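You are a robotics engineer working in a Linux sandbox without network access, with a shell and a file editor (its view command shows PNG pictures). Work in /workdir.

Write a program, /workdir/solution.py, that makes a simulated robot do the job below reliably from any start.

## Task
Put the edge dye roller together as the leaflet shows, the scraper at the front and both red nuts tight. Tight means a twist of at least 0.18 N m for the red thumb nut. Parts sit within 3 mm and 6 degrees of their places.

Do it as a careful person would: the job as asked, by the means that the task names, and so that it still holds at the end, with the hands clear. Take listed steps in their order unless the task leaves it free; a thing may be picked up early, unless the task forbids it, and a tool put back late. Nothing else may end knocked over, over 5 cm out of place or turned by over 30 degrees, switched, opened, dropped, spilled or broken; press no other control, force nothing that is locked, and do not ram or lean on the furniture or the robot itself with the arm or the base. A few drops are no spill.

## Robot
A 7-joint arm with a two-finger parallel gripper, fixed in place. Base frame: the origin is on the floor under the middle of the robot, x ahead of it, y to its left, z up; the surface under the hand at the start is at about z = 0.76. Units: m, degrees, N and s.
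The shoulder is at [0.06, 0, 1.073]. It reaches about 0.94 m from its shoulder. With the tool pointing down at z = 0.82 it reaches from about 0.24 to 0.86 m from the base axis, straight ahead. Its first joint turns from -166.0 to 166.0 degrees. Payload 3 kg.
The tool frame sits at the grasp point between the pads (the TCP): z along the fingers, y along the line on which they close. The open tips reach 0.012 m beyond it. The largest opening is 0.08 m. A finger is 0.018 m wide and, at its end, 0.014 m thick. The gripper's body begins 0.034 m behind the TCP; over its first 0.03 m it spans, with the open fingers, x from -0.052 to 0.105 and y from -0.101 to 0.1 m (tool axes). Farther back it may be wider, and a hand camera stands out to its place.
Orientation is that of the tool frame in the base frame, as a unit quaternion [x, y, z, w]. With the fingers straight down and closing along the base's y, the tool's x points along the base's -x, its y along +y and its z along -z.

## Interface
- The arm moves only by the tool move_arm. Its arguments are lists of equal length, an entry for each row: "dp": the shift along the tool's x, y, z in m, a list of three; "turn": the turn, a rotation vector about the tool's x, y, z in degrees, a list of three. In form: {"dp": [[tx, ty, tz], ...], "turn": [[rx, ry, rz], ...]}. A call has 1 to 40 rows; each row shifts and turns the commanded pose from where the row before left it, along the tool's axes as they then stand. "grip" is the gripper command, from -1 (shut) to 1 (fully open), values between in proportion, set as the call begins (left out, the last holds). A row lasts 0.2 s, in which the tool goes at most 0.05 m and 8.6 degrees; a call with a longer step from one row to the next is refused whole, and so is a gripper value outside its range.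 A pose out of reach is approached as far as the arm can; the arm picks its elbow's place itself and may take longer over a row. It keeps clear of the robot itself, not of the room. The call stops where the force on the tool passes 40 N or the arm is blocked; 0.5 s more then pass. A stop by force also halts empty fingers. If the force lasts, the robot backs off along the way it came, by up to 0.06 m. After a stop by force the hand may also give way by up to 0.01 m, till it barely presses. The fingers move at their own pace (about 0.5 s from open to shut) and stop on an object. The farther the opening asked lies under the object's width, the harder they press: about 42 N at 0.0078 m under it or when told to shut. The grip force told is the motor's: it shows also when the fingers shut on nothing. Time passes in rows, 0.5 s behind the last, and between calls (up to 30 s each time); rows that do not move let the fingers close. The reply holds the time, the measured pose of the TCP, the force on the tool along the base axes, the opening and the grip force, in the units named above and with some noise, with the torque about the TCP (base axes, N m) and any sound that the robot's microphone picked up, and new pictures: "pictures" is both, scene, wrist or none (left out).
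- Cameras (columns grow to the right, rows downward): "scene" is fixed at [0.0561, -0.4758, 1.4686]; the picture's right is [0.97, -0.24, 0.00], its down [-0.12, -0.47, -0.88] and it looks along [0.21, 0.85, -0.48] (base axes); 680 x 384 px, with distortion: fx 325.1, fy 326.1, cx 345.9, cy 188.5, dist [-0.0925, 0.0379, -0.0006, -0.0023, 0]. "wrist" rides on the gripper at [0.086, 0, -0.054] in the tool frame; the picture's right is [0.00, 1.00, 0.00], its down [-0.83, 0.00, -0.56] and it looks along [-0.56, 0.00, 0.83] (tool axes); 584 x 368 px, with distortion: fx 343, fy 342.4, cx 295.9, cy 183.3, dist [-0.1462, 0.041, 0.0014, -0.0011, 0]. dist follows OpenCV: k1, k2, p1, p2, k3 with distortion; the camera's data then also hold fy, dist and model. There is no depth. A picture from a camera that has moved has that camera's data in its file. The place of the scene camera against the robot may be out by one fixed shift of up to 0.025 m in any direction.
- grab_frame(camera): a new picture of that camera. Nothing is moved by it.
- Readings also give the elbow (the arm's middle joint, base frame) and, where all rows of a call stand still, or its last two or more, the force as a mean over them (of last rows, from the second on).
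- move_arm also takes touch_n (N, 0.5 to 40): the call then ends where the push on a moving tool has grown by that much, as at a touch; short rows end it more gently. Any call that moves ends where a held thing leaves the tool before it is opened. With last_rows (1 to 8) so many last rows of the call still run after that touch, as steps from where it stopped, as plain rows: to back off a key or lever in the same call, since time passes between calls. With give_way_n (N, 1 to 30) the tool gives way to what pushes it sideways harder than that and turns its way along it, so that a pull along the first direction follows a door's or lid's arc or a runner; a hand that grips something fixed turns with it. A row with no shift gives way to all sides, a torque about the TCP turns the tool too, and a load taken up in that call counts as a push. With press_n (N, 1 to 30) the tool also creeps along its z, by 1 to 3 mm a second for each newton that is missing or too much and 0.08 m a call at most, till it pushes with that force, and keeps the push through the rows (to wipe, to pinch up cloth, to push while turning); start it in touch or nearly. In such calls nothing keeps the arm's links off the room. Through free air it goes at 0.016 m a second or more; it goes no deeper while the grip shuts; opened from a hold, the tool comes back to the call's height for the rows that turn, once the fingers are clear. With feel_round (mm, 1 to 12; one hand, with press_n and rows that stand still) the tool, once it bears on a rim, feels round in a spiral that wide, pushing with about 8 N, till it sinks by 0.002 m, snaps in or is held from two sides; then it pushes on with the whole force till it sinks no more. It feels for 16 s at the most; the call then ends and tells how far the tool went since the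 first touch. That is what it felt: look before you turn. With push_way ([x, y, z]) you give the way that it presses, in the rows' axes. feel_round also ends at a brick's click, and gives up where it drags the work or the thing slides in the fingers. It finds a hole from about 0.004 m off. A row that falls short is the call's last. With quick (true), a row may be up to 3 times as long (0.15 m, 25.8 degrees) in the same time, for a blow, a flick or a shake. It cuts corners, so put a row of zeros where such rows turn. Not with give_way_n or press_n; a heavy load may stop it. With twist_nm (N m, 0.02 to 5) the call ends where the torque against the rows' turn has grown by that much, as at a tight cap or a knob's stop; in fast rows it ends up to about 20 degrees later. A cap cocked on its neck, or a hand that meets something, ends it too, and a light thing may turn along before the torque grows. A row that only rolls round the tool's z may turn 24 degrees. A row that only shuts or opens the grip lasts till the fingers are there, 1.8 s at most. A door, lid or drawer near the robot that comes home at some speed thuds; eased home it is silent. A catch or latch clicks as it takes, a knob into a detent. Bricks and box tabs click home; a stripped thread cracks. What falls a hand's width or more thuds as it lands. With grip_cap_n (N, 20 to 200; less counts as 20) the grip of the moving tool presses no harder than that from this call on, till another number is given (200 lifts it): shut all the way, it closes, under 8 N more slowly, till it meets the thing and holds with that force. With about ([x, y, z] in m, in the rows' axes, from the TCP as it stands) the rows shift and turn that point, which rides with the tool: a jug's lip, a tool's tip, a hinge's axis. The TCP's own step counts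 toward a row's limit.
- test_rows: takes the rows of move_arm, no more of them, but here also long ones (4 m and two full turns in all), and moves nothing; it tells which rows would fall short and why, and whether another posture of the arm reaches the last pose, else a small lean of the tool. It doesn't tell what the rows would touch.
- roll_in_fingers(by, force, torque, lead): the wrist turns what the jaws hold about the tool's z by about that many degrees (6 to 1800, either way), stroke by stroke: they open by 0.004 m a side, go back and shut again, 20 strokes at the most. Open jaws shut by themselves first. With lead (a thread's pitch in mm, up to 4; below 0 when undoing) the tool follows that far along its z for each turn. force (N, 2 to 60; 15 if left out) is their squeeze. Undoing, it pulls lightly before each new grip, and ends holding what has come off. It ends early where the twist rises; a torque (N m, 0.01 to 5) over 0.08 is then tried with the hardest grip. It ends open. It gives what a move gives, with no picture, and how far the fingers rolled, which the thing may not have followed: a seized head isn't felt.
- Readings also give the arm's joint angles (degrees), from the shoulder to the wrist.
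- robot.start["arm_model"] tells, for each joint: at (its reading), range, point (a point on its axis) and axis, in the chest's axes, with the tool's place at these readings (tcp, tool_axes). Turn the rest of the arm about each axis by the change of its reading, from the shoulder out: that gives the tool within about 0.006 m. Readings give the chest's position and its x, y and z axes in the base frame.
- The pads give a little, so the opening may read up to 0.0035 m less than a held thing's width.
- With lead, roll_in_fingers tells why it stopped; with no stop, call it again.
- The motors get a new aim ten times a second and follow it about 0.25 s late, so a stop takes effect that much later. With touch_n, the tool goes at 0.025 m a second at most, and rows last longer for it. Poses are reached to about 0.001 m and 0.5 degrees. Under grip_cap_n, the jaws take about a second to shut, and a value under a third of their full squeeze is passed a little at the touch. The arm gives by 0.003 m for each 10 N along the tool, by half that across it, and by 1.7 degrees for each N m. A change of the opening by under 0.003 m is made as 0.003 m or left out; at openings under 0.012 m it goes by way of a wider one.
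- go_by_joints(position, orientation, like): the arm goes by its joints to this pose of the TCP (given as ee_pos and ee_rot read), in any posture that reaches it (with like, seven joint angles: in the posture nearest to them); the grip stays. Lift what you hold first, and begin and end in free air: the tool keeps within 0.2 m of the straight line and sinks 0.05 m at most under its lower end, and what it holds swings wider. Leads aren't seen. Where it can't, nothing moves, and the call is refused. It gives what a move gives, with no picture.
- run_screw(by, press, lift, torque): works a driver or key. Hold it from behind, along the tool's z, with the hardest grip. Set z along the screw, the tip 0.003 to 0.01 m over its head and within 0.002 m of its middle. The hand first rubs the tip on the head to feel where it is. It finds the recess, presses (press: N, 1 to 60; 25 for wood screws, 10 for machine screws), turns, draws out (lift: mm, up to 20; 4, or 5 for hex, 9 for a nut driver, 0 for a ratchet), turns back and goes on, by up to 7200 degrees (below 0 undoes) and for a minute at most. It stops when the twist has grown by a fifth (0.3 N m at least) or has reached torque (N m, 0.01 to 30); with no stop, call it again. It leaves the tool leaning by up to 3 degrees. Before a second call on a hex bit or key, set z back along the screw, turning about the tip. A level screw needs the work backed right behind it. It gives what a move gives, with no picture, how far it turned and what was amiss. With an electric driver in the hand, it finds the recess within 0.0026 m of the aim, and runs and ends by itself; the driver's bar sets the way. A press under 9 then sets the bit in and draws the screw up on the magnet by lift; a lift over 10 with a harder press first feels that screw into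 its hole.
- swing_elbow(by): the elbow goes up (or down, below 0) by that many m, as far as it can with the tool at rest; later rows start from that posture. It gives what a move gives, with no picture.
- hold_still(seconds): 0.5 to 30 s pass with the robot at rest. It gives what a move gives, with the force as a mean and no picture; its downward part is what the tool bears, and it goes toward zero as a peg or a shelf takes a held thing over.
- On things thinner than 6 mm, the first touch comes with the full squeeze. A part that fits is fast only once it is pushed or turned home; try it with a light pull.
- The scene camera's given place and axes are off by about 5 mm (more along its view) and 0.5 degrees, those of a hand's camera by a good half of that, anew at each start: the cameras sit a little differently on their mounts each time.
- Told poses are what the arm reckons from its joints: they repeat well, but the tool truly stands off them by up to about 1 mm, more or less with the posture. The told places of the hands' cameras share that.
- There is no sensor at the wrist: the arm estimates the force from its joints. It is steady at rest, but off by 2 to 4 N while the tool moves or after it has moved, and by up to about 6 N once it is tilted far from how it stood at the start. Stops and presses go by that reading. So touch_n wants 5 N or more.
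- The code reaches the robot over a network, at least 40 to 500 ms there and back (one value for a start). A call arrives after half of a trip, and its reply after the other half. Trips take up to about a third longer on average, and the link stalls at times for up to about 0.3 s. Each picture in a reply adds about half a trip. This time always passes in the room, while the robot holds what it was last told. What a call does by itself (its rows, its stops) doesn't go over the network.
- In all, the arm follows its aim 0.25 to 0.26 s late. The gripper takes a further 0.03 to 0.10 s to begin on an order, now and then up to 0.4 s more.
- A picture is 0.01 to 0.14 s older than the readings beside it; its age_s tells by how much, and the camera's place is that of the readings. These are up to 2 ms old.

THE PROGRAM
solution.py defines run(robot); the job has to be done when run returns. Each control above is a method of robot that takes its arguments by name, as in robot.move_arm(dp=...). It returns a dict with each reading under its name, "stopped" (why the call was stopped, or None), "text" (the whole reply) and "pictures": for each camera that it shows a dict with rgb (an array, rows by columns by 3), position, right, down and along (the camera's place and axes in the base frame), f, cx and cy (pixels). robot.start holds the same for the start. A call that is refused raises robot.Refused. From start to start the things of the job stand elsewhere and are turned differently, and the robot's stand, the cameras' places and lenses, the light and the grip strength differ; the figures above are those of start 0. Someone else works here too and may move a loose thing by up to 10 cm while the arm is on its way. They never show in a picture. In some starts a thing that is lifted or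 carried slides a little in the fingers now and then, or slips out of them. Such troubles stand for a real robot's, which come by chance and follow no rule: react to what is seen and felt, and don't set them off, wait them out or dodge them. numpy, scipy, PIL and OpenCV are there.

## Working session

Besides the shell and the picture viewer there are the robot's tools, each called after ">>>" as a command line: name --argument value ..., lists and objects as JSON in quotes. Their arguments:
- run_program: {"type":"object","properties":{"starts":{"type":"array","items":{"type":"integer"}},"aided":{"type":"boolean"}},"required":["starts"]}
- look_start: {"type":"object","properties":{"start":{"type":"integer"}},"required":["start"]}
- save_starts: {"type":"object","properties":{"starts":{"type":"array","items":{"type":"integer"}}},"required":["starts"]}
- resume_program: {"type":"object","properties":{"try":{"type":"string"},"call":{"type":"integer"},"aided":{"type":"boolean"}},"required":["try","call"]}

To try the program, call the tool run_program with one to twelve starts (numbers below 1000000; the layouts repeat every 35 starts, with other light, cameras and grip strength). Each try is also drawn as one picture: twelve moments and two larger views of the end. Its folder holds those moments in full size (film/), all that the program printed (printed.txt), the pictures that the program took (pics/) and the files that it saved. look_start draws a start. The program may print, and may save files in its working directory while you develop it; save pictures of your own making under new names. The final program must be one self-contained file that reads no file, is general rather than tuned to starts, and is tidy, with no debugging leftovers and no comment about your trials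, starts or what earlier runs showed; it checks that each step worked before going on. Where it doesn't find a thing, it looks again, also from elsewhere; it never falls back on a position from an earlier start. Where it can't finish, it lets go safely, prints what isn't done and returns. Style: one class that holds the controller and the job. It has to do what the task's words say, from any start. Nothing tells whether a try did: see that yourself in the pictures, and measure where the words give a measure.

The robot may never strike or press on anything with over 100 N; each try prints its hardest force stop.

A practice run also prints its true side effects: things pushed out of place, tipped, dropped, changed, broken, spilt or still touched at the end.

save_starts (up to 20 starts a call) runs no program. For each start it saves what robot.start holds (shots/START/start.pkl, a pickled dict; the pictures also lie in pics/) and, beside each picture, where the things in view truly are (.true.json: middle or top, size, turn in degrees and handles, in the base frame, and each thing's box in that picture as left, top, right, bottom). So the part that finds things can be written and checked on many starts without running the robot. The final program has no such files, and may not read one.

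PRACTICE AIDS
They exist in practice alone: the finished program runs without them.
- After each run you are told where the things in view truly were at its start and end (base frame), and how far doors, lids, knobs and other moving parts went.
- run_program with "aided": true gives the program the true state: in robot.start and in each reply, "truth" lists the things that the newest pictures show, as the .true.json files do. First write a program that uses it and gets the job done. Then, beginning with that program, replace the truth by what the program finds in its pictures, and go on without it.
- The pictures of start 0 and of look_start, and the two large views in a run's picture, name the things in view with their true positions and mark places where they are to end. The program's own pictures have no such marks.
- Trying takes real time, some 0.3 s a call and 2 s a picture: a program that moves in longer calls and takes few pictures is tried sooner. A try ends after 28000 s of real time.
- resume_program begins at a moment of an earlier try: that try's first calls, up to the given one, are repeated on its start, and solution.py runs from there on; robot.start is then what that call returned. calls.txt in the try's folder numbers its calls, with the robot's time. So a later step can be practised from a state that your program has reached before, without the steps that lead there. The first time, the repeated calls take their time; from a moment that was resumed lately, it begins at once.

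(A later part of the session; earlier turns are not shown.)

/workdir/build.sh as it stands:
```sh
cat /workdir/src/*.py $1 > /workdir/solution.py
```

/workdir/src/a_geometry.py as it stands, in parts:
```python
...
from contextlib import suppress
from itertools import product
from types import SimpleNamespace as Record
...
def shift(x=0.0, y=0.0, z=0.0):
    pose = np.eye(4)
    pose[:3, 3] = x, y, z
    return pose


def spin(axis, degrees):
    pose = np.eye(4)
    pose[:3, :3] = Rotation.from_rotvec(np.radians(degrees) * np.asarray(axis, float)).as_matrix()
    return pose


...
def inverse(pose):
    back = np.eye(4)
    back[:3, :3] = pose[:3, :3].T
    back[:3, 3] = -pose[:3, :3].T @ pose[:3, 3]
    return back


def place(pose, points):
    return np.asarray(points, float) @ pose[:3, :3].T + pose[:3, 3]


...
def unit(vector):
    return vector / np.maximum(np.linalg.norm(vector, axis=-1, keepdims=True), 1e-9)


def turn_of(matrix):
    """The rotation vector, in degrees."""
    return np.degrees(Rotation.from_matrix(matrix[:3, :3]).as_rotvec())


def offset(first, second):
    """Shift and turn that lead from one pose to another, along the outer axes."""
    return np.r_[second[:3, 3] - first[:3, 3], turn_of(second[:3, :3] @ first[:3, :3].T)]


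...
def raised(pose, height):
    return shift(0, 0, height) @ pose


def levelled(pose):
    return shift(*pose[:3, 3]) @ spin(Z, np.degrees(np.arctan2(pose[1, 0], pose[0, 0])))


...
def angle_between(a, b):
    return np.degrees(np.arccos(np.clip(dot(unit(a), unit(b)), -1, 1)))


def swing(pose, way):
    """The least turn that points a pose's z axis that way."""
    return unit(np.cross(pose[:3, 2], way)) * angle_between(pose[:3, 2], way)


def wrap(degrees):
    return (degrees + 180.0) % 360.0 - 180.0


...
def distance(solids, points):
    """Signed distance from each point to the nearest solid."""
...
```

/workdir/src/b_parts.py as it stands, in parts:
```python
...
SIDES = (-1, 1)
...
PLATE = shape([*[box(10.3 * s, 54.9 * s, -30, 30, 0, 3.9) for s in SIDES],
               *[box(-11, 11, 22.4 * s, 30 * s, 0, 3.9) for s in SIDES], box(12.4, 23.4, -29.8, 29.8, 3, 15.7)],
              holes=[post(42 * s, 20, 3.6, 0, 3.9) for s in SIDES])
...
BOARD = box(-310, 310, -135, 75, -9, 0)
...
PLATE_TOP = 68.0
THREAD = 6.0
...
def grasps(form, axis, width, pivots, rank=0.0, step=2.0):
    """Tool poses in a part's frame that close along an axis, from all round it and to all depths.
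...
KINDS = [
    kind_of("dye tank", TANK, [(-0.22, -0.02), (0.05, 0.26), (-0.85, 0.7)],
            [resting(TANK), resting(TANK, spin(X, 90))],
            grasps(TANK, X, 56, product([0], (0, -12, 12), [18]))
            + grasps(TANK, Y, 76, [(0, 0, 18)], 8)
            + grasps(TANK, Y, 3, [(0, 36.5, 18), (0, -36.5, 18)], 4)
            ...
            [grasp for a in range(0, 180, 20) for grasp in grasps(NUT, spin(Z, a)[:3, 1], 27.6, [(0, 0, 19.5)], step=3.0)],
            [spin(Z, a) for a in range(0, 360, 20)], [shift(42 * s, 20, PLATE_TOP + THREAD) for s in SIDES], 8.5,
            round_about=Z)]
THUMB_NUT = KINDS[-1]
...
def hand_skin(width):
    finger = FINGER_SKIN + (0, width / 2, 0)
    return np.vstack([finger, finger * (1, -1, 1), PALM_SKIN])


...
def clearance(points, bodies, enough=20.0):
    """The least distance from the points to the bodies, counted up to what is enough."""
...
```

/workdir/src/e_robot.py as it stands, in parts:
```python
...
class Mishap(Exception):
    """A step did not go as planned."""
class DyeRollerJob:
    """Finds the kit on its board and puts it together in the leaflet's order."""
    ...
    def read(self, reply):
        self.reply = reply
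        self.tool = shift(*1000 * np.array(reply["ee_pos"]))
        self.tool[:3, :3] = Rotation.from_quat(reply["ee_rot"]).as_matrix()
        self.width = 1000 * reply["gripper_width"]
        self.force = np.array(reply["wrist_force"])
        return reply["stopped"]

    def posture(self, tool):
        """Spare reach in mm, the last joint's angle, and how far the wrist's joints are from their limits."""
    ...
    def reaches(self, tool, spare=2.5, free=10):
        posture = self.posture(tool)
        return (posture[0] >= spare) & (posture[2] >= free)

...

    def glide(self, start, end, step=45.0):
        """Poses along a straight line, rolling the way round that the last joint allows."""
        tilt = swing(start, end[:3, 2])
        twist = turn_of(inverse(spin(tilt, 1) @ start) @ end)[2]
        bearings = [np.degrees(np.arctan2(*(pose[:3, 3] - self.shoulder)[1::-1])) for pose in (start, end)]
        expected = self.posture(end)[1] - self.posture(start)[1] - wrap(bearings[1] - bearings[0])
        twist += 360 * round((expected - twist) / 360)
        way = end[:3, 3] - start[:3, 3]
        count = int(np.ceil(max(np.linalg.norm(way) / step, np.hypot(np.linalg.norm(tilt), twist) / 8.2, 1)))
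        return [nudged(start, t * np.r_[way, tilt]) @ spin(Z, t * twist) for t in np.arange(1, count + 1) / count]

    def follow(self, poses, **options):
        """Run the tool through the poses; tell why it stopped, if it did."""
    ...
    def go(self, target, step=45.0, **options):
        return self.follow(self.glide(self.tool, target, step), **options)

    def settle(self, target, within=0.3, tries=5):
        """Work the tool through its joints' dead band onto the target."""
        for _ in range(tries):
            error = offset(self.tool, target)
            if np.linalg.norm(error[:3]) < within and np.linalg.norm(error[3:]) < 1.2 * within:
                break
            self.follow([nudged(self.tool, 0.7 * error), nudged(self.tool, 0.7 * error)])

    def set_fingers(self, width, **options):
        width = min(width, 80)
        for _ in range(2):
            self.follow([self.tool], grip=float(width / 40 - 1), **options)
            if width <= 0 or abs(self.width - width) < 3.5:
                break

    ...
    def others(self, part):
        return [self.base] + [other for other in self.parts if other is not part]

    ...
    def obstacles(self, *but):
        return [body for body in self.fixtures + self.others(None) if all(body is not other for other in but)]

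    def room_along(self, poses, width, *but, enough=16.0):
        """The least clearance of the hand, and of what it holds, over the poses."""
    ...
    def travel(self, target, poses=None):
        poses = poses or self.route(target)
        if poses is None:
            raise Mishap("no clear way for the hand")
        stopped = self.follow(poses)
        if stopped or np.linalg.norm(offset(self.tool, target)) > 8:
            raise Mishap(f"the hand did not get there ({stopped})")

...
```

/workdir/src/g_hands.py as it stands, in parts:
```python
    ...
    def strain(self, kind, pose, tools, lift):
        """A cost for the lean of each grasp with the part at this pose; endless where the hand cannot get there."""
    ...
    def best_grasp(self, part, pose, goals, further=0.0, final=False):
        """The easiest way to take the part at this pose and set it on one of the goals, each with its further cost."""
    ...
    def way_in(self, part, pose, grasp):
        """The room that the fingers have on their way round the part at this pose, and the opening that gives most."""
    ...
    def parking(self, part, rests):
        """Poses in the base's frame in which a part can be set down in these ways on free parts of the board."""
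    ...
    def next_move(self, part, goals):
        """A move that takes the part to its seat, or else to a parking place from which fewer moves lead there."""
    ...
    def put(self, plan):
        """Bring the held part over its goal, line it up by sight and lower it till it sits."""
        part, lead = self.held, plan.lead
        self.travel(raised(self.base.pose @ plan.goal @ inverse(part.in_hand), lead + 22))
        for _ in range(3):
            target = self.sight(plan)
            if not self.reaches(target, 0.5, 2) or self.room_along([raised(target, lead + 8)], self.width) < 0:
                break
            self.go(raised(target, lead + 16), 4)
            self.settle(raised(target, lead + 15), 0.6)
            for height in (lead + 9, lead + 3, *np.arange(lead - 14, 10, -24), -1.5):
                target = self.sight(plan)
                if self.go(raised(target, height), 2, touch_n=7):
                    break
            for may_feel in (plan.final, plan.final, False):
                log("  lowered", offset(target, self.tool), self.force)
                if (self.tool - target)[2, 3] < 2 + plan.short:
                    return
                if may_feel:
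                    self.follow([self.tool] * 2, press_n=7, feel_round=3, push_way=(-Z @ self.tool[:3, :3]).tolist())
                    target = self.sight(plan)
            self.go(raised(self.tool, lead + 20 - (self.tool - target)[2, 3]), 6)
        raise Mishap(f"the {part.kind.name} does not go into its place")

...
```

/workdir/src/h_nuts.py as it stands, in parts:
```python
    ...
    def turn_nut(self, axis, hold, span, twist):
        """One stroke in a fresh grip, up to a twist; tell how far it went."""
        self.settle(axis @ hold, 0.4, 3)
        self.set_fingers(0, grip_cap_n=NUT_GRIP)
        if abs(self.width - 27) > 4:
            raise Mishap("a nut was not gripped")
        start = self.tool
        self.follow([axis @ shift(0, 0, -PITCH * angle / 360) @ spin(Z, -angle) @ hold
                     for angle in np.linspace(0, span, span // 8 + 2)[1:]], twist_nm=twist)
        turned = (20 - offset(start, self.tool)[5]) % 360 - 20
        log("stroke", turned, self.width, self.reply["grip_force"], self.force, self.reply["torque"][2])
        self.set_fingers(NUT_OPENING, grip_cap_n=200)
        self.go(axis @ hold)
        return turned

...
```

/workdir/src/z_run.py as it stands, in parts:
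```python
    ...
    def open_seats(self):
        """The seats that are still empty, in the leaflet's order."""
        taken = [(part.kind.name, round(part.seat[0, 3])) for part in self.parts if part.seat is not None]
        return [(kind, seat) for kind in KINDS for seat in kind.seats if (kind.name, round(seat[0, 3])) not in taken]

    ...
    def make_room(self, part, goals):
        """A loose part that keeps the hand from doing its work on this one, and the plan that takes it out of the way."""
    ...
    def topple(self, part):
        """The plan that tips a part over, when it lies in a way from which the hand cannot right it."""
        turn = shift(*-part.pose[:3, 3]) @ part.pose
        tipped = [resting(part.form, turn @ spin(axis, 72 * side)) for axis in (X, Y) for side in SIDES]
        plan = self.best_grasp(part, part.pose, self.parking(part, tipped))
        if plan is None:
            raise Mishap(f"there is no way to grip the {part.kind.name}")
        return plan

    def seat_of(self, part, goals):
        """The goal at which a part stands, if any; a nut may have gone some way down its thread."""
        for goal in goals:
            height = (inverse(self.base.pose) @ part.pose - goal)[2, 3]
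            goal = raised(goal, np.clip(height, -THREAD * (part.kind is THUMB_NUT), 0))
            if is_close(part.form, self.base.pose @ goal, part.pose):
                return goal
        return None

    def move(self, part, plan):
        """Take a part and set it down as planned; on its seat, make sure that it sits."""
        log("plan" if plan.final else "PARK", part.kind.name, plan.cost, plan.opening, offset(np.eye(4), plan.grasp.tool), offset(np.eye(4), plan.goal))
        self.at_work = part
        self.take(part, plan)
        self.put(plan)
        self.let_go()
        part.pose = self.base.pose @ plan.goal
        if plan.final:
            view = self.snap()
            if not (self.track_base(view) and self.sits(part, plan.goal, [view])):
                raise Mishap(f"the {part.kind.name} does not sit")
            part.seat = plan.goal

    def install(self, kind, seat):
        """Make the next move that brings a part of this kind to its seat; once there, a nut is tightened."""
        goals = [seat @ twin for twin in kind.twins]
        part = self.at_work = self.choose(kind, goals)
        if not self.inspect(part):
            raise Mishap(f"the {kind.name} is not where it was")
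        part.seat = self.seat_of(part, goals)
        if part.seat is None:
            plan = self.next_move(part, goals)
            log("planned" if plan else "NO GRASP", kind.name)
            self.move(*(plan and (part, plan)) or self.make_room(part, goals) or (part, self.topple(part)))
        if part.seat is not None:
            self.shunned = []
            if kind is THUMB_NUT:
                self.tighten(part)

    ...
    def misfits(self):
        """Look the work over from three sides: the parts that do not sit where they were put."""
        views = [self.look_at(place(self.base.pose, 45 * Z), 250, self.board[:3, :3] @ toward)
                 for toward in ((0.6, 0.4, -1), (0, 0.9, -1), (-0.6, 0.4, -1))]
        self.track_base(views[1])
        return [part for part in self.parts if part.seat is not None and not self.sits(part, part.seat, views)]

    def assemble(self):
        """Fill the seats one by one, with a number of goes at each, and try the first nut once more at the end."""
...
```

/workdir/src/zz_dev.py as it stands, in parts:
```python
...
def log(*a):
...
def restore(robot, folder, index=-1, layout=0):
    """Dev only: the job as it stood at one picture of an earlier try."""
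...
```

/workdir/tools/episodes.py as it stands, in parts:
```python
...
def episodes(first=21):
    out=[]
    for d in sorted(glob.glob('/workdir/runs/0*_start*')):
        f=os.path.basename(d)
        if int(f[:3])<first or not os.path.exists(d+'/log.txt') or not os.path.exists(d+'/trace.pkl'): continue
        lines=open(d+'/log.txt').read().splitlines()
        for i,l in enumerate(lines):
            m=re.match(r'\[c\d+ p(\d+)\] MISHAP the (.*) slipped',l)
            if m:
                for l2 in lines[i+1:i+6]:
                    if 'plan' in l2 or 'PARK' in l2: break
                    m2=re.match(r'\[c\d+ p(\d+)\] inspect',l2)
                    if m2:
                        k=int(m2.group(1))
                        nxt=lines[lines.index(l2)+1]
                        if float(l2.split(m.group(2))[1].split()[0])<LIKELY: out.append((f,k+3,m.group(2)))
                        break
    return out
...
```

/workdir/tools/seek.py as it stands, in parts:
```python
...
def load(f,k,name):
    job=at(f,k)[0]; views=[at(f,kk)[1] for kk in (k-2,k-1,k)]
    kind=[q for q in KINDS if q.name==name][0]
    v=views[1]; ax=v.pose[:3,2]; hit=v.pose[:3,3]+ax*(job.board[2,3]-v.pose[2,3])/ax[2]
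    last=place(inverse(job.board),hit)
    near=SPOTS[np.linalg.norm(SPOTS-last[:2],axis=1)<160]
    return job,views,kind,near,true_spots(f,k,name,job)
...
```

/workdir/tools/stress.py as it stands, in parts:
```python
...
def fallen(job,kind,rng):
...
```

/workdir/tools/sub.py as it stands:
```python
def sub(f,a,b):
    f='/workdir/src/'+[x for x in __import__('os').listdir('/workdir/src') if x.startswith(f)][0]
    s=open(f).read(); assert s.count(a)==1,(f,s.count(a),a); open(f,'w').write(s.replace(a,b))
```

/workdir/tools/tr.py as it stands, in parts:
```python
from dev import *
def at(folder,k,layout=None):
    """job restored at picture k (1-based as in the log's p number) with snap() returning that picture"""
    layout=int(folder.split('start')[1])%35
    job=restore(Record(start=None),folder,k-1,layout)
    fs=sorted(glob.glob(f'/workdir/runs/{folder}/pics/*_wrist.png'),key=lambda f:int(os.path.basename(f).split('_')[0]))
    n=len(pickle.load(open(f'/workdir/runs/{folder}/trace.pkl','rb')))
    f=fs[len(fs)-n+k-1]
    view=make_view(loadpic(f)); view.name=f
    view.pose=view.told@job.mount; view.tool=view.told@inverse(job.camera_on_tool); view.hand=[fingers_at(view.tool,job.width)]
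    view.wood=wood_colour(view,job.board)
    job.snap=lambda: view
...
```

```bash
cd /workdir/tools; export OMP_NUM_THREADS=1 OPENBLAS_NUM_THREADS=1; cat stress.py; cat > /tmp/a.py <<'E'
from dev import *
import re
for f in sorted(glob.glob('/workdir/runs/0[123]*/log.txt')):
    if f[14:17] not in ('019','024','037','038','039'): continue
    L=open(f).read().splitlines(); prev=''
    try: T=pickle.load(open(f[:-7]+'trace.pkl','rb'))
    except: continue
    for i,l in enumerate(L):
        m=re.search(r'p(\d+)\] MISHAP the (.*) is not where it was',l)
        if m and 'base' not in l:
            k=int(m.group(1)); name=m.group(2); K=[x.name for x in KINDS].index(name)
            nxt=[int(re.search(r'p(\d+)',x).group(1)) for x in L[i:] if re.search(r'\] (plan|PARK|NO GRASP) ',x)]
            if not nxt or 'board' not in T[k-1]: continue
            g=lambda k:[np.round(offset(np.eye(4),inverse(T[k]['board'])@p['pose'])).astype(int).tolist() for p in T[k]['parts'] if p['kind']==K and p['seat'] is None]
            print(f[14:26],name,g(k-2),'->',g(nxt[0]))
E
PYTHONPATH=.:$PYTHONPATH python /tmp/a.py
```

```text
# stress.py kind-index seed layouts... : planner on randomly fallen parts
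from plan import *
import dev
dev.log=lambda *a:None
def fallen(job,kind,rng):
    for k in KINDS[:KINDS.index(kind) if False else [q.name for q in KINDS].index(kind.name)]:
        for p,seat in zip([p for p in job.parts if p.kind is k],k.seats): p.seat=seat; p.pose=job.base.pose@seat
    part=[p for p in job.parts if p.kind is kind][0]
    start=place(inverse(job.board)@part.pose,part.form.middle)[:2]
    while True:
        spot=start*rng.uniform(0,1)+rng.normal(0,30,2)
        rest=kind.parks[rng.integers(len(kind.parks))][0]
        part.pose=job.board@lying_poses(kind.form,spin(Z,rng.uniform(0,360))@rest,np.round(spot)[None])[0]
        if spot[1]>-150 and spot[1]<70 and clearance(place(part.pose,part.form.skin),job.others(part)+job.fixtures[:1])>0.5: return part
def solve(job,part0,seat):
    kind=part0.kind; goals=[seat@tw for tw in kind.twins]; out=[]
    for _ in range(6):
        t=time.time(); part=part0
        axis=kind.round_about
        if axis is not None: part.pose = part.pose @ spin(axis, np.degrees(np.arctan2(-part.pose[2, 1], part.pose[2, :3] @ np.cross(axis, Y))))
        try:
            plan=job.next_move(part,goals)
            if plan is None:
                found=job.make_room(part,goals); out.append('ROOM' if found else 'TOPPLE')
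                part,plan=found or (part,job.topple(part))
        except Mishap as m:
            return out+['FAIL']
        a=part.pose@plan.grasp.tool; b=job.base.pose@plan.goal@plan.grasp.tool
        out.append('%s w%d c%.0f %d/%d'%(part.kind.name[:3],plan.grasp.width,plan.cost,angle_between(a[:3,2],-Z),angle_between(b[:3,2],-Z))+(' %.0fs'%(time.time()-t) if time.time()-t>20 else ''))
        part.pose=job.base.pose@plan.goal
        if plan.final: return out
    return out+['FAIL loop']
if __name__=='__main__':
    kind=KINDS[int(sys.argv[1])]
    for s in map(int,sys.argv[3:]):
        rng=np.random.default_rng([int(sys.argv[2]),s]); job=setup(s); part=fallen(job,kind,rng)
        o=np.round(offset(np.eye(4),inverse(job.board)@part.pose)).astype(int).tolist()
        print(s,o,' | '.join(solve(job,part,kind.seats[0])),flush=True)
024_start14/ fence plate [[188, 37, -1, 0, 0, -10]] -> [[147, -16, 0, 0, 0, -9]]
024_start17/ fence plate [[49, -138, 0, 14, 0, 2]] -> [[48, -138, -1, 14, 0, 2]]
024_start22/ bearing block [[-91, -101, 16, -89, 42, 69]] -> [[-118, -20, 7, -85, 59, 84]]
024_start26/ fence plate [[63, -74, 11, 22, 0, 0]] -> [[63, -74, 12, 23, 0, 0]]
024_start3/l fence plate [[170, 20, 0, 0, 0, 0]] -> [[192, -40, 0, 0, 0, 3]]
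024_start30/ bearing block [[-148, 13, 7, 10, 90, -10]] -> [[-214, 34, 7, 10, 90, -11]]
024_start5/l thumb nut [[275, 15, 0, 0, 0, -5], [270, -85, 0, 0, 0, -5]] -> [[275, 15, 0, 0, 0, -5], [218, 1, 0, 0, 0, 101]]
037_start91/ thumb nut [[275, 15, 0, 1, -1, 4], [264, -39, -11, 4, -1, 0]] -> [[275, 15, 0, 0, 0, 123], [234, 10, 25, 4, 180, 2]]
037_start91/ thumb nut [[-44, -122, 21, -57, -97, -41]] -> [[-41, -132, 7, -68, 38, 105]]
037_start94/ thumb nut [[275, 15, 0, 0, 0, 0], [270, -85, 0, 0, 0, 4]] -> [[275, 15, 0, 0, 0, 40], [241, -5, 13, -73, 66, 74]]
038_start105 thumb nut [[276, 16, -2, 0, 0, 0], [265, -79, -2, 0, 0, 0]] -> [[276, 16, -2, 0, 0, 0], [202, -31, 0, 0, 0, 88]]
038_start106 thumb nut [[275, 15, 1, 0, 0, -1]] -> [[187, 29, 0, 0, 1, 78]]
038_start109 thumb nut [[286, -40, 0, 0, 0, -1]] -> [[242, -2, 13, -100, 42, 100]]
038_start111 thumb nut [[287, 2, -1, 0, -1, -4]] -> [[279, -68, 1, 0, 0, 89]]
039_start109 fence plate [[170, 20, 0, 0, 0, 0]] -> []
039_start95/ dye tank [[-1, 0, 18, -3, -1, 1]] -> [[-15, -11, 29, -6, 20, 31]]
```

```bash
cd /workdir/tools; export OMP_NUM_THREADS=1 OPENBLAS_NUM_THREADS=1; cat > /tmp/e.py <<'E'
from sub import sub
sub('e_','''    def glide(self, start, end, step=45.0):
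        """Poses along a straight line, rolling the way round that the last joint allows."""
        tilt = swing(start, end[:3, 2])
        twist = turn_of(inverse(spin(tilt, 1) @ start) @ end)[2]
        bearings = [np.degrees(np.arctan2(*(pose[:3, 3] - self.shoulder)[1::-1])) for pose in (start, end)]
        expected = self.posture(end)[1] - self.posture(start)[1] - wrap(bearings[1] - bearings[0])
        twist += 360 * round((expected - twist) / 360)
''','''    def glide(self, start, end, step=45.0, may_spin=True):
        """Poses along a straight line, rolling the way round that the last joint allows, or else the shortest way."""
        tilt = swing(start, end[:3, 2])
        twist = turn_of(inverse(spin(tilt, 1) @ start) @ end)[2]
        if may_spin:
            bearings = [np.degrees(np.arctan2(*(pose[:3, 3] - self.shoulder)[1::-1])) for pose in (start, end)]
            expected = self.posture(end)[1] - self.posture(start)[1] - wrap(bearings[1] - bearings[0])
            twist += 360 * round((expected - twist) / 360)
''')
sub('e_','''        return self.follow(self.glide(self.tool, target, step), **options)''','''        return self.follow(self.glide(self.tool, target, step, may_spin=False), **options)''')
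sub('h_','''        self.go(axis @ hold)
        return turned''','''        self.follow(self.glide(self.tool, axis @ hold))
        return turned''')
sub('g_','''            self.go(raised(target, lead + 16), 4)
            self.settle(raised(target, lead + 15), 0.6)
            for height in (lead + 9, lead + 3, *np.arange(lead - 14, 10, -24), -1.5):
''','''            if self.go(raised(target, lead + 16), 4):
                break
            self.settle(raised(target, lead + 15), 0.6)
            for height in (lead + 9, lead + 3, *np.arange(lead - 14, 10, -24), -1.5) if plan.final else (9, -1.5):
''')
sub('b_','''[shift(42 * s, 20, PLATE_TOP + THREAD) for s in SIDES], 8.5,
            round_about=Z)]''','''[shift(42 * s, 20, PLATE_TOP + THREAD) for s in SIDES], 8.5,
            slides_home=2.5, round_about=Z)]''')
sub('z_','''        plan = self.best_grasp(part, part.pose, self.parking(part, tipped))
        if plan is None:
            raise Mishap(f"there is no way to grip the {part.kind.name}")
        return plan
''','''        plan = self.best_grasp(part, part.pose, self.parking(part, tipped))
        return plan and (part, plan)

    def pusher(self, part, way):
        """The most upright pose of the shut hand from which it can push a part by this vector, if there is one."""
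        middle, way, length = place(part.pose, part.form.middle), unit(way), np.linalg.norm(way)
        points, across = place(part.pose, part.form.skin) - middle, np.cross(Z, way)
        heading = np.degrees(np.arctan2(*(middle - self.shoulder)[1::-1]))
        for lean, aside, roll in product(range(0, 46, 9), (0, -0.35, 0.35), range(0, 360, 15)):
            turn = spin(Z, heading) @ spin(Y, 180 - lean) @ spin(Z, roll)
            aside *= (points @ across).max()
            hand, met = place(turn, hand_skin(0)), points[abs(points @ across - aside) < 17]
            height = points[:, 2].min() + 1.3 - hand[:, 2].min()
            back = (hand[hand[:, 2] + height < met[:, 2].max() + 2] @ way).max() - (met @ way).min() + 4
            tool = shift(*middle + height * Z + aside * across - back * way) @ turn
            down, along = [raised(tool, up) for up in (40, 20, 0)], [shift(*t * way) @ tool for t in (length / 2, length)]
            if (self.reaches(np.array(down + along)).all() and self.room_along(down, 0) > 1.5
                    and self.room_along(along, 0, part) > 1.5):
                return tool
        return None

    def plan_shove(self, part, goals):
        """A push that brings a part nearer and out into the open, best of all to where it can be taken up."""
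        points, pose, options = place(part.pose, part.form.skin), part.pose, []
        tight = min(1.5, clearance(points, self.obstacles(part))) - 1
        for angle, length in product(range(0, 360, 20), (30, 55)):
            way = length * (self.board @ spin(Z, angle))[:3, 0]
            spots = place(inverse(self.board), place(pose, part.form.middle) + np.outer((0, 1), way))
            overhang = (abs(spots - BOARD[:3]) - BOARD[3:6])[:, :2].max(1)
            swept = np.vstack([points + t * way for t in (0.25, 0.5, 0.75, 1)])
            if overhang[1] < max(-12, overhang[0] + 3) and clearance(swept, self.obstacles(part)) > tight:
                room = clearance(points + way, self.others(part) + self.fixtures[:1], 40)
                options.append((0.3 * way @ unit(pose[:3, 3] - self.shoulder) - room, way))
        pushes = ((self.pusher(part, way), way) for _, way in sorted(options, key=lambda option: option[0]))
        pushes = list(islice((push for push in pushes if push[0] is not None), 4))
        for tool, way in pushes:
            part.pose = shift(*way) @ pose
            helps, part.pose = self.next_move(part, goals), pose
            if helps:
                return tool, way
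        if not pushes:
            raise Mishap(f"there is no way to grip the {part.kind.name}")
        return pushes[0]

    def shove(self, part, goals):
        """Slide a part on which the hand can get no grip to a better place, with the shut fingers."""
        tool, way = self.plan_shove(part, goals)
        log("SHOVE", part.kind.name, way @ self.board[:3, :3], offset(np.eye(4), inverse(self.board) @ tool))
        self.set_fingers(0)
        self.travel(raised(tool, 40))
        self.settle(raised(tool, 40), 0.8)
        if not self.go(tool, 3, touch_n=8):
            self.settle(tool, 0.5, 3)
            self.go(shift(*way) @ tool, 3, touch_n=9)
            part.pose = shift(*(self.tool - tool)[:2, 3] - 4 * unit(way)[:2]) @ part.pose
            self.go(shift(*-6 * unit(way)) @ self.tool, 3, touch_n=9)
        self.go(raised(self.tool, 40), 8)
''')
sub('z_','''            self.move(*(plan and (part, plan)) or self.make_room(part, goals) or (part, self.topple(part)))
''','''            move = (plan and (part, plan)) or self.make_room(part, goals) or self.topple(part)
            if move:
                self.move(*move)
            else:
                self.shove(part, goals)
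''')
sub('a_','from itertools import product','from itertools import islice, product')
E
PYTHONPATH=. python /tmp/e.py
python - <<'E'
s=open('/workdir/tools/stress.py').read()
s=s.replace('''                part,plan=found or (part,job.topple(part))
''','''                found=found or job.topple(part)
                if not found:
                    tool,way=job.plan_shove(part,goals); part.pose=shift(*way-4*unit(way))@part.pose
                    out[-1]='SHOVE %s lean %d %.0fs'%(np.round(way@job.board[:3,:3])[:2],angle_between(tool[:3,2],-Z),time.time()-t); continue
                part,plan=found
''')
s=s.replace('''def solve(''','''def moved(job,kind,rng):
    for k in KINDS[:[q.name for q in KINDS].index(kind.name)]:
        for p,seat in zip([p for p in job.parts if p.kind is k],k.seats): p.seat=seat; p.pose=job.base.pose@seat
    parts=[p for p in job.parts if p.kind is kind]; part=parts[rng.integers(len(parts))]; pose=inverse(job.board)@part.pose
    while True:
        a=rng.uniform(0,6.283); spot=pose[:2,3]+rng.uniform(55,100)*np.array([np.cos(a),np.sin(a)])
        rest=kind.parks[0][0] if kind.name!='thumb nut' or rng.uniform()<.7 else kind.rests[1][0]
        part.pose=job.board@shift(*spot)@spin(Z,turn_of(levelled(pose))[2]+(rng.uniform(0,360) if kind.name=='thumb nut' else 0))@rest
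        P=place(inverse(job.board)@part.pose,part.form.skin)
        if abs(P[:,0]).max()<312 and P[:,1].max()<77 and P[:,1].min()>-137 and clearance(place(part.pose,part.form.skin),job.others(part)+job.fixtures[:1])>3: return part
def solve(''')
s=s.replace("part=fallen(job,kind,rng)","part=(moved if int(sys.argv[2])>=100 else fallen)(job,kind,rng)")
open('/workdir/tools/stress.py','w').write(s)
E
cat > /tmp/a.py <<'E'
from tr import *
import stress
job,_=at('039_start109',67)
part=[p for p in job.parts if p.kind.name=='fence plate'][0]
print(stress.solve(job,part,part.kind.seats[0]))
E
PYTHONPATH=.:$PYTHONPATH python /tmp/a.py
(timeout 500 python stress.py 4 100 $(seq 0 34) > /tmp/s4.txt 2>&1 &) ; timeout 500 python stress.py 5 100 $(seq 0 34) > /tmp/s5.txt 2>&1; sleep 5; grep -c . /tmp/s4.txt /tmp/s5.txt; grep -h "FAIL\|SHOVE\|ROOM\|TOPPLE\|Error" /tmp/s4.txt /tmp/s5.txt
```

```text
['SHOVE [-15.  26.] lean 8 32s', 'SHOVE [ 28. -10.] lean 27 47s', 'SHOVE [30. -0.] lean 17 52s', 'TOPPLE', 'FAIL']
/tmp/s4.txt:17
/tmp/s5.txt:35
4 [242, 38, 0, 0, 0, 0] SHOVE [28. 10.] lean 8 61s | TOPPLE | FAIL
3 [288, -28, 0, 0, 0, -119] ROOM | thu w27 c24 36/36 63s | thu w27 c9 5/5
```

```bash
cd /workdir/tools; export OMP_NUM_THREADS=1 OPENBLAS_NUM_THREADS=1; pkill -f stress.py; cat > /tmp/e.py <<'E'
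from sub import sub
sub('b_','''            + grasps(PLATE, X, 11, product([17.9], (0, -14, 14), [10]), 3),''','''            + grasps(PLATE, X, 11, product([17.9], (0, -14, 14), [10]), 3)
            + grasps(PLATE, X, 44.6, product([-32.6], (0, -5, 5), [2]), 20, 1.0),''')
sub('z_','''        pushes = list(islice((push for push in pushes if push[0] is not None), 4))
        for tool, way in pushes:
            part.pose = shift(*way) @ pose
            helps, part.pose = self.next_move(part, goals), pose
            if helps:
                return tool, way
        if not pushes:
            raise Mishap(f"there is no way to grip the {part.kind.name}")
        return pushes[0]
''','''        for tool, way in islice((push for push in pushes if push[0] is not None), 6):
            part.pose = shift(*way) @ pose
            helps, part.pose = self.next_move(part, goals), pose
            if helps:
                return tool, way
        raise Mishap(f"there is no way to grip the {part.kind.name}")
''')
sub('z_','''nearer and out into the open, best of all to where it can be taken up."""''','''nearer and out into the open, to where it can be taken up."""''')
E
PYTHONPATH=. python /tmp/e.py; PYTHONPATH=.:$PYTHONPATH python /tmp/a.py
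(timeout 550 python stress.py 4 100 $(seq 0 34) > /tmp/s4.txt 2>&1 &) ; timeout 550 python stress.py 4 101 $(seq 0 34) > /tmp/s5.txt 2>&1; sleep 5; grep -c . /tmp/s4.txt /tmp/s5.txt; grep -h "FAIL\|SHOVE\|ROOM\|TOPPLE\|Error\|w44" /tmp/s4.txt /tmp/s5.txt
```

```text
['SHOVE [-15.  26.] lean 8 27s', 'fen w44 c113 24/23', 'fen w60 c14 0/0']
/tmp/s4.txt:4
/tmp/s5.txt:35
4 [251, 13, 0, 0, 0, 0] fen w44 c118 11/11 | fen w60 c13 0/0
34 [246, 34, 0, 0, 0, 0] fen w44 c120 11/12 | fen w60 c13 0/0
```

```bash
cd /workdir/tools; export OMP_NUM_THREADS=1 OPENBLAS_NUM_THREADS=1; cat /tmp/s4.txt; pgrep -f stress.py; cat > /tmp/b.py <<'E'
from tr import *
job,_=at('039_start109',67)
part=[p for p in job.parts if p.kind.name=='fence plate'][0]; kind=part.kind
costs,roll=job.strain(kind,part.pose,kind.tools,50)
ok=[k for k in np.flatnonzero(np.isfinite(costs)) if kind.grasps[k].width>40]; print(len(ok), sum(g.width==44.6 for g in kind.grasps))
for k in ok:
    g=kind.grasps[k]; T=inverse(job.board)@part.pose@g.tool
    P=place(T,hand_skin(g.width+12))
    print(g.width,np.round(T[:3,3],1),np.round(T[:3,2],2),round(costs[k]),round(g.cost),job.way_in(part,part.pose,g), P[:,2].min().round(1), job.room_along([part.pose@g.tool],g.width+7,part))
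E
PYTHONPATH=.:$PYTHONPATH python /tmp/b.py
```

```text
0 [146, -39, 0, 0, 0, 0] fen w60 c13 0/0
1 [223, -28, 0, 0, 0, 0] fen w60 c14 5/5
2 [140, -38, 0, 0, 0, 0] fen w60 c13 0/0
3 [144, -37, 0, 0, 0, 0] fen w60 c13 0/0
9999
10004
32 10596
44.6 [201.2  29.9  15.1] [ 0.01  0.31 -0.95] 1 61 (0, 0) 0.9 -0.6389043776671883
44.6 [201.2  29.6  16. ] [ 0.01  0.31 -0.95] 1 81 (0, 0) 1.8 -0.6305977989536871
44.6 [201.2  29.3  17. ] [ 0.01  0.31 -0.95] 1 94 (0, 0) 2.8 -0.6222912202401858
44.6 [201.1  28.1  15.5] [ 0.01  0.41 -0.91] 3 62 (0, 0) 0.8 -0.6121541589432695
44.6 [201.1  27.7  16.4] [ 0.01  0.41 -0.91] 3 86 (0, 0) 1.7 -0.6014819021708036
44.6 [201.1  27.3  17.3] [ 0.01  0.41 -0.91] 3 94 (0, 0) 2.6 -0.5908096453983376
44.6 [201.   22.2  15.1] [ 0.02  0.67 -0.74] 8 55 (0, 0) 0.2 -3.163435633708233
44.6 [201.   21.5  15.9] [ 0.02  0.67 -0.74] 8 68 (0, 0) 0.9 -3.9053485395996796
44.6 [201.   20.9  16.6] [ 0.02  0.67 -0.74] 8 68 (0, 0) 1.6 -3.3188728163452907
44.6 [200.9  19.4  15.1] [ 0.02  0.75 -0.67] 10 55 (0, 0) 0.4 -4.715907580841699
44.6 [201.1  24.9  15.1] [ 0.01  0.31 -0.95] 1 61 (0, 0) 0.8 -0.5163787987645492
44.6 [201.1  24.6  16. ] [ 0.01  0.31 -0.95] 1 81 (0, 0) 1.8 -0.5080722200510479
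44.6 [201.   24.3  17. ] [ 0.01  0.31 -0.95] 1 94 (0, 0) 2.7 -0.4997656413374614
44.6 [201.   23.1  15.5] [ 0.01  0.41 -0.91] 3 62 (0, 0) 0.8 -0.4896285800405735
44.6 [201.   22.7  16.4] [ 0.01  0.41 -0.91] 3 86 (0, 0) 1.7 -0.4789563232680507
44.6 [201.   22.3  17.3] [ 0.01  0.41 -0.91] 3 94 (0, 0) 2.6 -0.6448648176178722
44.6 [200.9  17.2  15.1] [ 0.02  0.67 -0.74] 8 55 (0, 0) 0.1 -4.843741891454411
44.6 [200.9  16.5  15.8] [ 0.02  0.67 -0.74] 8 68 (0, 0) 0.9 -5.214345202654141
44.6 [200.8  15.9  16.6] [ 0.02  0.67 -0.74] 8 68 (0, 0) 1.6 -4.501344186316367
44.6 [200.8  14.4  15.1] [ 0.02  0.75 -0.67] 10 55 (0, 0) 0.4 -4.7250100044763075
44.6 [201.3  35.2  14.2] [ 0.01  0.31 -0.95] 1 52 (0, 0) -0.1 -0.5851986751916058
44.6 [201.3  34.9  15.1] [ 0.01  0.31 -0.95] 1 61 (0, 0) 0.9 -0.5768920964781046
44.6 [201.3  34.6  16.1] [ 0.01  0.31 -0.95] 1 81 (0, 0) 1.8 -0.568585517764518
44.6 [201.3  34.3  17. ] [ 0.01  0.31 -0.95] 1 94 (0, 0) 2.8 -0.5602789390510168
44.6 [201.3  33.6  14.6] [ 0.01  0.41 -0.91] 3 53 (0, 0) -0.1 -0.5687712434960588
44.6 [201.3  33.1  15.5] [ 0.01  0.41 -0.91] 3 62 (0, 0) 0.8 -0.5580989867236212
44.6 [201.3  32.7  16.4] [ 0.01  0.41 -0.91] 3 86 (0, 0) 1.7 -0.5474267299511268
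44.6 [201.2  32.3  17.3] [ 0.01  0.41 -0.91] 3 94 (0, 0) 2.7 -0.5367544731786609
44.6 [201.1  27.2  15.1] [ 0.02  0.67 -0.74] 8 55 (0, 0) 0.2 -3.1725380573429556
44.6 [201.1  26.5  15.9] [ 0.02  0.67 -0.74] 8 68 (0, 0) 0.9 -3.9144509632342883
44.6 [201.1  25.9  16.6] [ 0.02  0.67 -0.74] 8 68 (0, 0) 1.7 -4.656363869125621
44.6 [201.   24.4  15.1] [ 0.02  0.75 -0.67] 11 55 (0, 0) 0.4 -4.70680515720709
```

```bash
cd /workdir/tools; export OMP_NUM_THREADS=1 OPENBLAS_NUM_THREADS=1; cat /tmp/s4.txt | tail -n +5; pkill -f stress.py; cat > /tmp/e.py <<'E'
from sub import sub
sub('b_','''product([-32.6], (0, -5, 5), [2]), 20, 1.0),''','''[(-32.6, 0, 2)], 20, 1.0),''')
E
PYTHONPATH=. python /tmp/e.py
(timeout 500 python stress.py 4 100 4 > /tmp/s4.txt 2>&1 &) ; timeout 500 python stress.py 2 0 $(seq 0 34) > /tmp/s5.txt 2>&1; sleep 5; grep -c . /tmp/s4.txt /tmp/s5.txt; grep -h "FAIL\|SHOVE\|ROOM\|TOPPLE\|Error\|w44" /tmp/s4.txt /tmp/s5.txt | cut -c1-200
```

```text
/tmp/s4.txt:1
/tmp/s5.txt:35
4 [242, 38, 0, 0, 0, 0] SHOVE [ 23. -19.] lean 27 56s | TOPPLE | FAIL
8 [-87, 33, 7, -124, 8, 124] SHOVE [-42. -35.] lean 8 64s | bea w44 c62 12/12 | bea w60 c42 53/36
11 [-125, 61, 7, 9, 90, -9] TOPPLE | FAIL
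20 [-158, 18, 7, 26, 87, -26] bea w44 c60 5/5 | bea w60 c42 53/36
26 [-278, -28, 7, 29, 87, -29] bea w44 c60 0/0 20s | bea w60 c42 53/36
```

```bash
cd /workdir/tools; cat > /tmp/e.py <<'E'
from sub import sub
sub('z_','''            down, along = [raised(tool, up) for up in (40, 20, 0)], [shift(*t * way) @ tool for t in (length / 2, length)]
''','''            down = [raised(tool, up) for up in (40, 20, 0)]
            along = [shift(*share * (length + GAP) * way) @ tool for share in (0.5, 1)]
''')
sub('z_','''- (met @ way).min() + 4
''','''- (met @ way).min() + GAP
''')
sub('z_','''            self.go(shift(*way) @ tool, 3, touch_n=9)
            part.pose = shift(*(self.tool - tool)[:2, 3] - 4 * unit(way)[:2]) @ part.pose
''','''            self.go(shift(*way + GAP * unit(way)) @ tool, 3, touch_n=9)
            part.pose = shift(*((self.tool - tool)[:3, 3] - GAP * unit(way))[:2]) @ part.pose
''')
sub('b_','''RELEASE = 8.0
''','''RELEASE = 8.0
GAP = 4.0
''')
E
PYTHONPATH=. python /tmp/e.py; sed -i 's/shift(\*way-4\*unit(way))/shift(*way)/' stress.py; cd ..; cat > exp/s1.py <<'E'


def run(robot):
    job = restore(robot, "039_start109", 66, 4)
    _install = DyeRollerJob.install
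    def install(self, kind, seat):
        if len(self.open_seats()) <= 2:
            log("DONE", [p.kind.name for p in self.misfits()])
            raise SystemExit
        return _install(self, kind, seat)
    DyeRollerJob.install = install
    with suppress(SystemExit):
        job.assemble()
E
sh build.sh exp/s1.py; grep "p6[678]\]" runs/039_start109/log.txt | cut -c1-100
```

```text
[c188 p66]   base 0.61 [ 0.14  0.22 -0.29 -0.   -0.08 -0.  ]
[c188 p66] sits dye tank 0.69 0.69 [ 0.2  -0.44  0.15 -0.    0.05 -0.01] [ 0.21 -0.48  0.19 -0.04  0
[c188 p66] sits scraper 0.61 0.6 [ 0.28 -0.61 -0.12  0.75 -0.01  0.32] [ 0.61 -0.85 -0.19  0.48 -0.3
[c188 p66] sits bearing block 0.63 0.63 [-0.03 -0.24  0.05 -0.18 -0.09 -0.08] [-0.04 -0.26  0.07 -0.
[c188 p66] sits bearing block 0.65 0.65 [-0.33  0.46 -0.04  0.23  0.38  0.01] [-0.39  0.52 -0.06  0.
[c188 p66] sits roller 0.59 0.6 [ 0.19  0.55 -0.   -0.1  -0.1   0.16] [ 0.2   0.57 -0.01  0.2  -0.38
[c192 p68] inspect fence plate 0.73 [-0.01 -0.17 -0.   -0.17  0.39  0.11]
[c192 p68] NO GRASP fence plate
[c192 p68] MISHAP there is no way to grip the fence plate
```

>>> resume_program --try "039_start109" --call 192

```text
start 109: the program crashed; ended at 1031 s after 194 calls; force stops 0; side effects: none; picture: runs/040_start109/film.png
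truly, at the start (base frame, m): dye tank middle [0.556, 0.395, 0.784], turned 114.0 degrees; orange scraper middle [0.429, 0.556, 0.788], turned -45.0 degrees; bearing block middle [0.421, 0.489, 0.789], turned 104.0 degrees; bearing block middle [0.445, 0.628, 0.791], turned -146.0 degrees; brass roller middle [0.737, 0.256, 0.794], turned -45.0 degrees; fence plate middle [0.811, 0.33, 0.777], turned -45.0 degrees; red thumb nut middle [0.808, 0.185, 0.781], turned -45.0 degrees; red thumb nut middle [0.851, 0.206, 0.781], turned -67.0 degrees; dye roller board middle [0.655, 0.415, 0.778], turned -45.0 degrees; dye roller base middle [0.677, 0.436, 0.81], turned -45.0 degrees
truly, at the end (base frame, m): dye tank middle [0.677, 0.436, 0.804], turned -45.0 degrees; orange scraper middle [0.66, 0.418, 0.812], turned -45.0 degrees; bearing block middle [0.707, 0.407, 0.811], turned -45.0 degrees; bearing block middle [0.647, 0.466, 0.811], turned 135.0 degrees; brass roller middle [0.677, 0.437, 0.825], turned -45.0 degrees; fence plate middle [0.867, 0.296, 0.777], turned -46.0 degrees; red thumb nut middle [0.808, 0.185, 0.781], turned -45.0 degrees; red thumb nut middle [0.851, 0.206, 0.781], turned -67.0 degrees; dye roller base middle [0.677, 0.436, 0.81], turned -45.0 degrees; dye roller board middle [0.656, 0.415, 0.778], turned -45.0 degrees; cobbler's hammer middle [0.988, 0.478, 0.774], turned -84.0 degrees; dye roller leaflet middle [1.113, 0.087, 0.893], turned -42.0 degrees; leather offcut middle [1.174, 0.494, 0.761], its own corners [[1.176, 0.547, 0.761], [1.15, 0.446, 0.761], [1.172, 0.44, 0.761], [1.197, 0.542, 0.761]], 100% lying open
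[c194 p2] NO GRASP fence plate
[c194 p2] SHOVE fence plate [-15.    25.98   0.  ] [241.29 -22.56  16.76 -50.14 159.02  19.47]
[c207 p4] MISHAP the fence plate is not where it was
[c231 p15] NO GRASP fence plate
[c231 p15] SHOVE fence plate [-15.    25.98   0.  ] [240.53 -21.22  16.96 -50.13 159.02  19.47]
[c242 p17] MISHAP the fence plate is not where it was
[c266 p28] NO GRASP fence plate
[c266 p28] SHOVE fence plate [-15.    25.98   0.  ] [241.31 -21.85  16.74 -50.17 159.01  19.47]
[c276 p30] MISHAP the fence plate is not where it was
[c300 p41] NO GRASP fence plate
[c300 p41] SHOVE fence plate [-15.    25.98   0.  ] [240.76 -20.45  16.86 -50.14 159.02  19.47]
[c314 p43] MISHAP the fence plate is not where it was
[c338 p54] NO GRASP fence plate
[c338 p54] SHOVE fence plate [-15.    25.98   0.  ] [240.72 -20.29  16.88 -50.15 159.01  19.47]
[c350 p56] MISHAP the fence plate is not where it was
[c374 p67] NO GRASP fence plate
[c374 p67] SHOVE fence plate [-15.    25.98   0.  ] [240.17 -19.96  16.91 -50.21 159.    19.48]
[c384 p69] MISHAP the fence plate is not where it was
Traceback (most recent call last):
  File "solution.py", line 1773, in run
    job.assemble()
    ~~~~~~~~~~~~^^
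  File "solution.py", line 1681, in assemble
    raise trouble or Mishap("a part does not get to its place")
  File "solution.py", line 1676, in assemble
    self.install(*self.open_seats()[0])
    ~~~~~~~~~~~~^^^^^^^^^^^^^^^^^^^^^^^
  File "solution.py", line 1770, in install
    return _install(self, kind, seat)
  File "solution.py", line 1614, in install
    raise Mishap(f"the {kind.name} is not where it was")
<run_path>.Mishap: the fence plate is not where it was
```

```bash
cd /workdir; awk -F'[c ]' '$2>=190 && $2<=245' runs/040_start109/log.txt | grep -v "sits\|  base" | cut -c1-220; tail -n +193 runs/040_start109/calls.txt | head -16
```

```text
[c194 p2] inspect fence plate 0.73 [ 0.23  0.01 -0.24 -0.19  0.34  0.08]
[c194 p2] NO GRASP fence plate
[c194 p2] SHOVE fence plate [-15.    25.98   0.  ] [241.29 -22.56  16.76 -50.14 159.02  19.47]
[c207 p4] inspect fence plate 0.05 [-2.43  4.01  1.33  1.94  7.16 -1.27]
[c207 p4] MISHAP the fence plate is not where it was
[c215 p7] inspect fence plate 0.05 [-2.31  4.01  0.83  2.98  8.52 -1.26]
[c221 p10]    [('thumb', [270, -85, 0, 0, 0, 0], 0.7), ('thumb', [286, -40, 0, 0, 0, 0], 0.69), ('fence', [234, 33, 0, 0, 0, -1], 0.73)]
[c221 p10]    [('thumb', [270, -85, 0, 0, 0, 0], 0.7), ('thumb', [286, -40, 0, 0, 0, 0], 0.69), ('fence', [234, 33, 0, 0, 0, -1], 0.73)]
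[c231 p15] inspect fence plate 0.73 [ 0.19  0.16  0.19 -0.36  0.53  0.01]
[c231 p15] NO GRASP fence plate
[c231 p15] SHOVE fence plate [-15.    25.98   0.  ] [240.53 -21.22  16.96 -50.13 159.02  19.47]
[c242 p17] inspect fence plate 0.06 [-2.93  5.09  2.37  8.71  3.16  1.61]
[c242 p17] MISHAP the fence plate is not where it was
193 379.9 s move_arm
194 380.6 s move_arm
195 383.1 s move_arm
196 383.8 s move_arm
197 415.0 s move_arm
198 422.8 s move_arm
199 426.1 s move_arm
200 427.1 s move_arm
201 428.1 s move_arm
202 429.0 s move_arm
203 432.0 s move_arm
204 433.1 s move_arm
205 434.7 s move_arm
206 438.6 s move_arm
207 439.3 s move_arm
208 446.2 s move_arm
```

```bash
cd /workdir/tools; export OMP_NUM_THREADS=1 OPENBLAS_NUM_THREADS=1; python - <<'E'
s=open('/workdir/src/z_run.py').read()
i=s.index('    def pusher('); j=s.index('    def seat_of(')
s=s[:i]+'''    def stroke_for(self, part, way):
        """Where the shut hand, as upright as may be, begins and ends a push that slides a part by this vector."""
        middle, ahead = place(part.pose, part.form.middle), unit(way)
        points, across = place(part.pose, part.form.skin) - middle, np.cross(Z, ahead)
        heading = np.degrees(np.arctan2(*(middle - self.shoulder)[1::-1]))
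        backs = np.arange(90.0, 0, -1.5)
        for lean, aside, roll in product(range(0, 46, 9), (0, -0.35, 0.35), range(0, 360, 15)):
            turn = spin(Z, heading) @ spin(Y, 180 - lean) @ spin(Z, roll)
            height = points[:, 2].min() + 1 - place(turn, hand_skin(0))[:, 2].min()
            tool = shift(*middle + height * Z + aside * (points @ across).max() * across) @ turn
            if not self.reaches(tool):
                continue
            low = place(tool, hand_skin(0))
            low = low[low[:, 2] < middle[2] + points[:, 2].max() + 3]
            gaps = distance(part.form.solids, place(inverse(part.pose), (low - backs[:, None, None] * ahead).reshape(-1, 3)))
            gaps = gaps.reshape(len(backs), -1).min(1)
            start, meet = (shift(*-backs[np.argmax(gaps < gap)] * ahead) @ tool for gap in (4.5, -1))
            down = [raised(start, up) for up in (40, 20, 0)]
            along = [shift(*share * way) @ meet for share in (0, 0.5, 1)]
            if (gaps.min() < -1.5 and self.reaches(np.array(down + along)).all()
                    and min(self.room_along(down, 0), self.room_along(along, 0, part)) > 1.5):
                return start, along[-1]
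        return None

    def plan_shove(self, part, goals):
        """A push that brings a part nearer and out into the open, to where it can be taken up."""
        points, pose, options = place(part.pose, part.form.skin), part.pose, []
        tight = min(1.5, clearance(points, self.obstacles(part))) - 1
        for angle, length in product(range(0, 360, 20), (30, 55)):
            way = length * (self.board @ spin(Z, angle))[:3, 0]
            spots = place(inverse(self.board), place(pose, part.form.middle) + np.outer((0, 1), way))
            overhang = (abs(spots - BOARD[:3]) - BOARD[3:6])[:, :2].max(1)
            swept = np.vstack([points + share * way for share in (0.25, 0.5, 0.75, 1)])
            if overhang[1] < max(-12, overhang[0] + 3) and clearance(swept, self.obstacles(part)) > tight:
                room = clearance(points + way, self.others(part) + self.fixtures[:1], 40)
                options.append((0.3 * way @ unit(pose[:3, 3] - self.shoulder) - room, way))
        pushes = ((self.stroke_for(part, way), way) for _, way in sorted(options, key=lambda option: option[0]))
        for stroke, way in islice((push for push in pushes if push[0]), 6):
            part.pose = shift(*way) @ pose
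            helps, part.pose = self.next_move(part, goals), pose
            if helps:
                return *stroke, way
        raise Mishap(f"there is no way to grip the {part.kind.name}")

    def shove(self, part, goals):
        """Slide a part on which the hand can get no grip to a better place, with the shut fingers."""
        start, end, way = self.plan_shove(part, goals)
        log("SHOVE", part.kind.name, way @ self.board[:3, :3], offset(np.eye(4), inverse(self.board) @ start), offset(start, end)[:3])
        self.set_fingers(0)
        self.travel(raised(start, 40))
        self.settle(raised(start, 40), 0.8)
        if not self.go(start, 3, touch_n=8):
            self.settle(start, 0.5, 3)
            if not self.go(end, 3, touch_n=9):
                part.pose = shift(*way) @ part.pose
            self.go(shift(*-6 * unit(way)) @ self.tool, 3, touch_n=9)
        self.go(raised(self.tool, 40), 8)

'''+s[j:]
open('/workdir/src/z_run.py','w').write(s)
s=open('/workdir/src/b_parts.py').read().replace('GAP = 4.0\n','')
open('/workdir/src/b_parts.py','w').write(s)
s=open('/workdir/tools/stress.py').read().replace('tool,way=job.plan_shove','tool,_,way=job.plan_shove')
open('/workdir/tools/stress.py','w').write(s)
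E
(timeout 400 python stress.py 2 0 8 11 > /tmp/s4.txt 2>&1 &); PYTHONPATH=.:$PYTHONPATH python /tmp/a.py; timeout 300 python stress.py 4 100 4; cat /tmp/s4.txt
```

```text
['SHOVE [-15.  26.] lean 17 35s', 'fen w11 c69 42/41', 'fen w60 c14 0/0']
4 [242, 38, 0, 0, 0, 0] SHOVE [ 23. -19.] lean 27 72s | fen w44 c87 17/17 | fen w60 c14 0/0
8 [-87, 33, 7, -124, 8, 124] SHOVE [-23. -19.] lean 8 89s | bea w60 c64 0/0 22s | bea w60 c42 53/36
```

```bash
cd /workdir; sleep 100; cat /tmp/s4.txt; pkill -f stress.py; sed -i 's/with suppress(SystemExit):/with suppress(SystemExit, Mishap):/' exp/s1.py; sh build.sh exp/s1.py
```

```text
8 [-87, 33, 7, -124, 8, 124] SHOVE [-23. -19.] lean 8 89s | bea w60 c64 0/0 22s | bea w60 c42 53/36
11 [-125, 61, 7, 9, 90, -9] TOPPLE | FAIL
```

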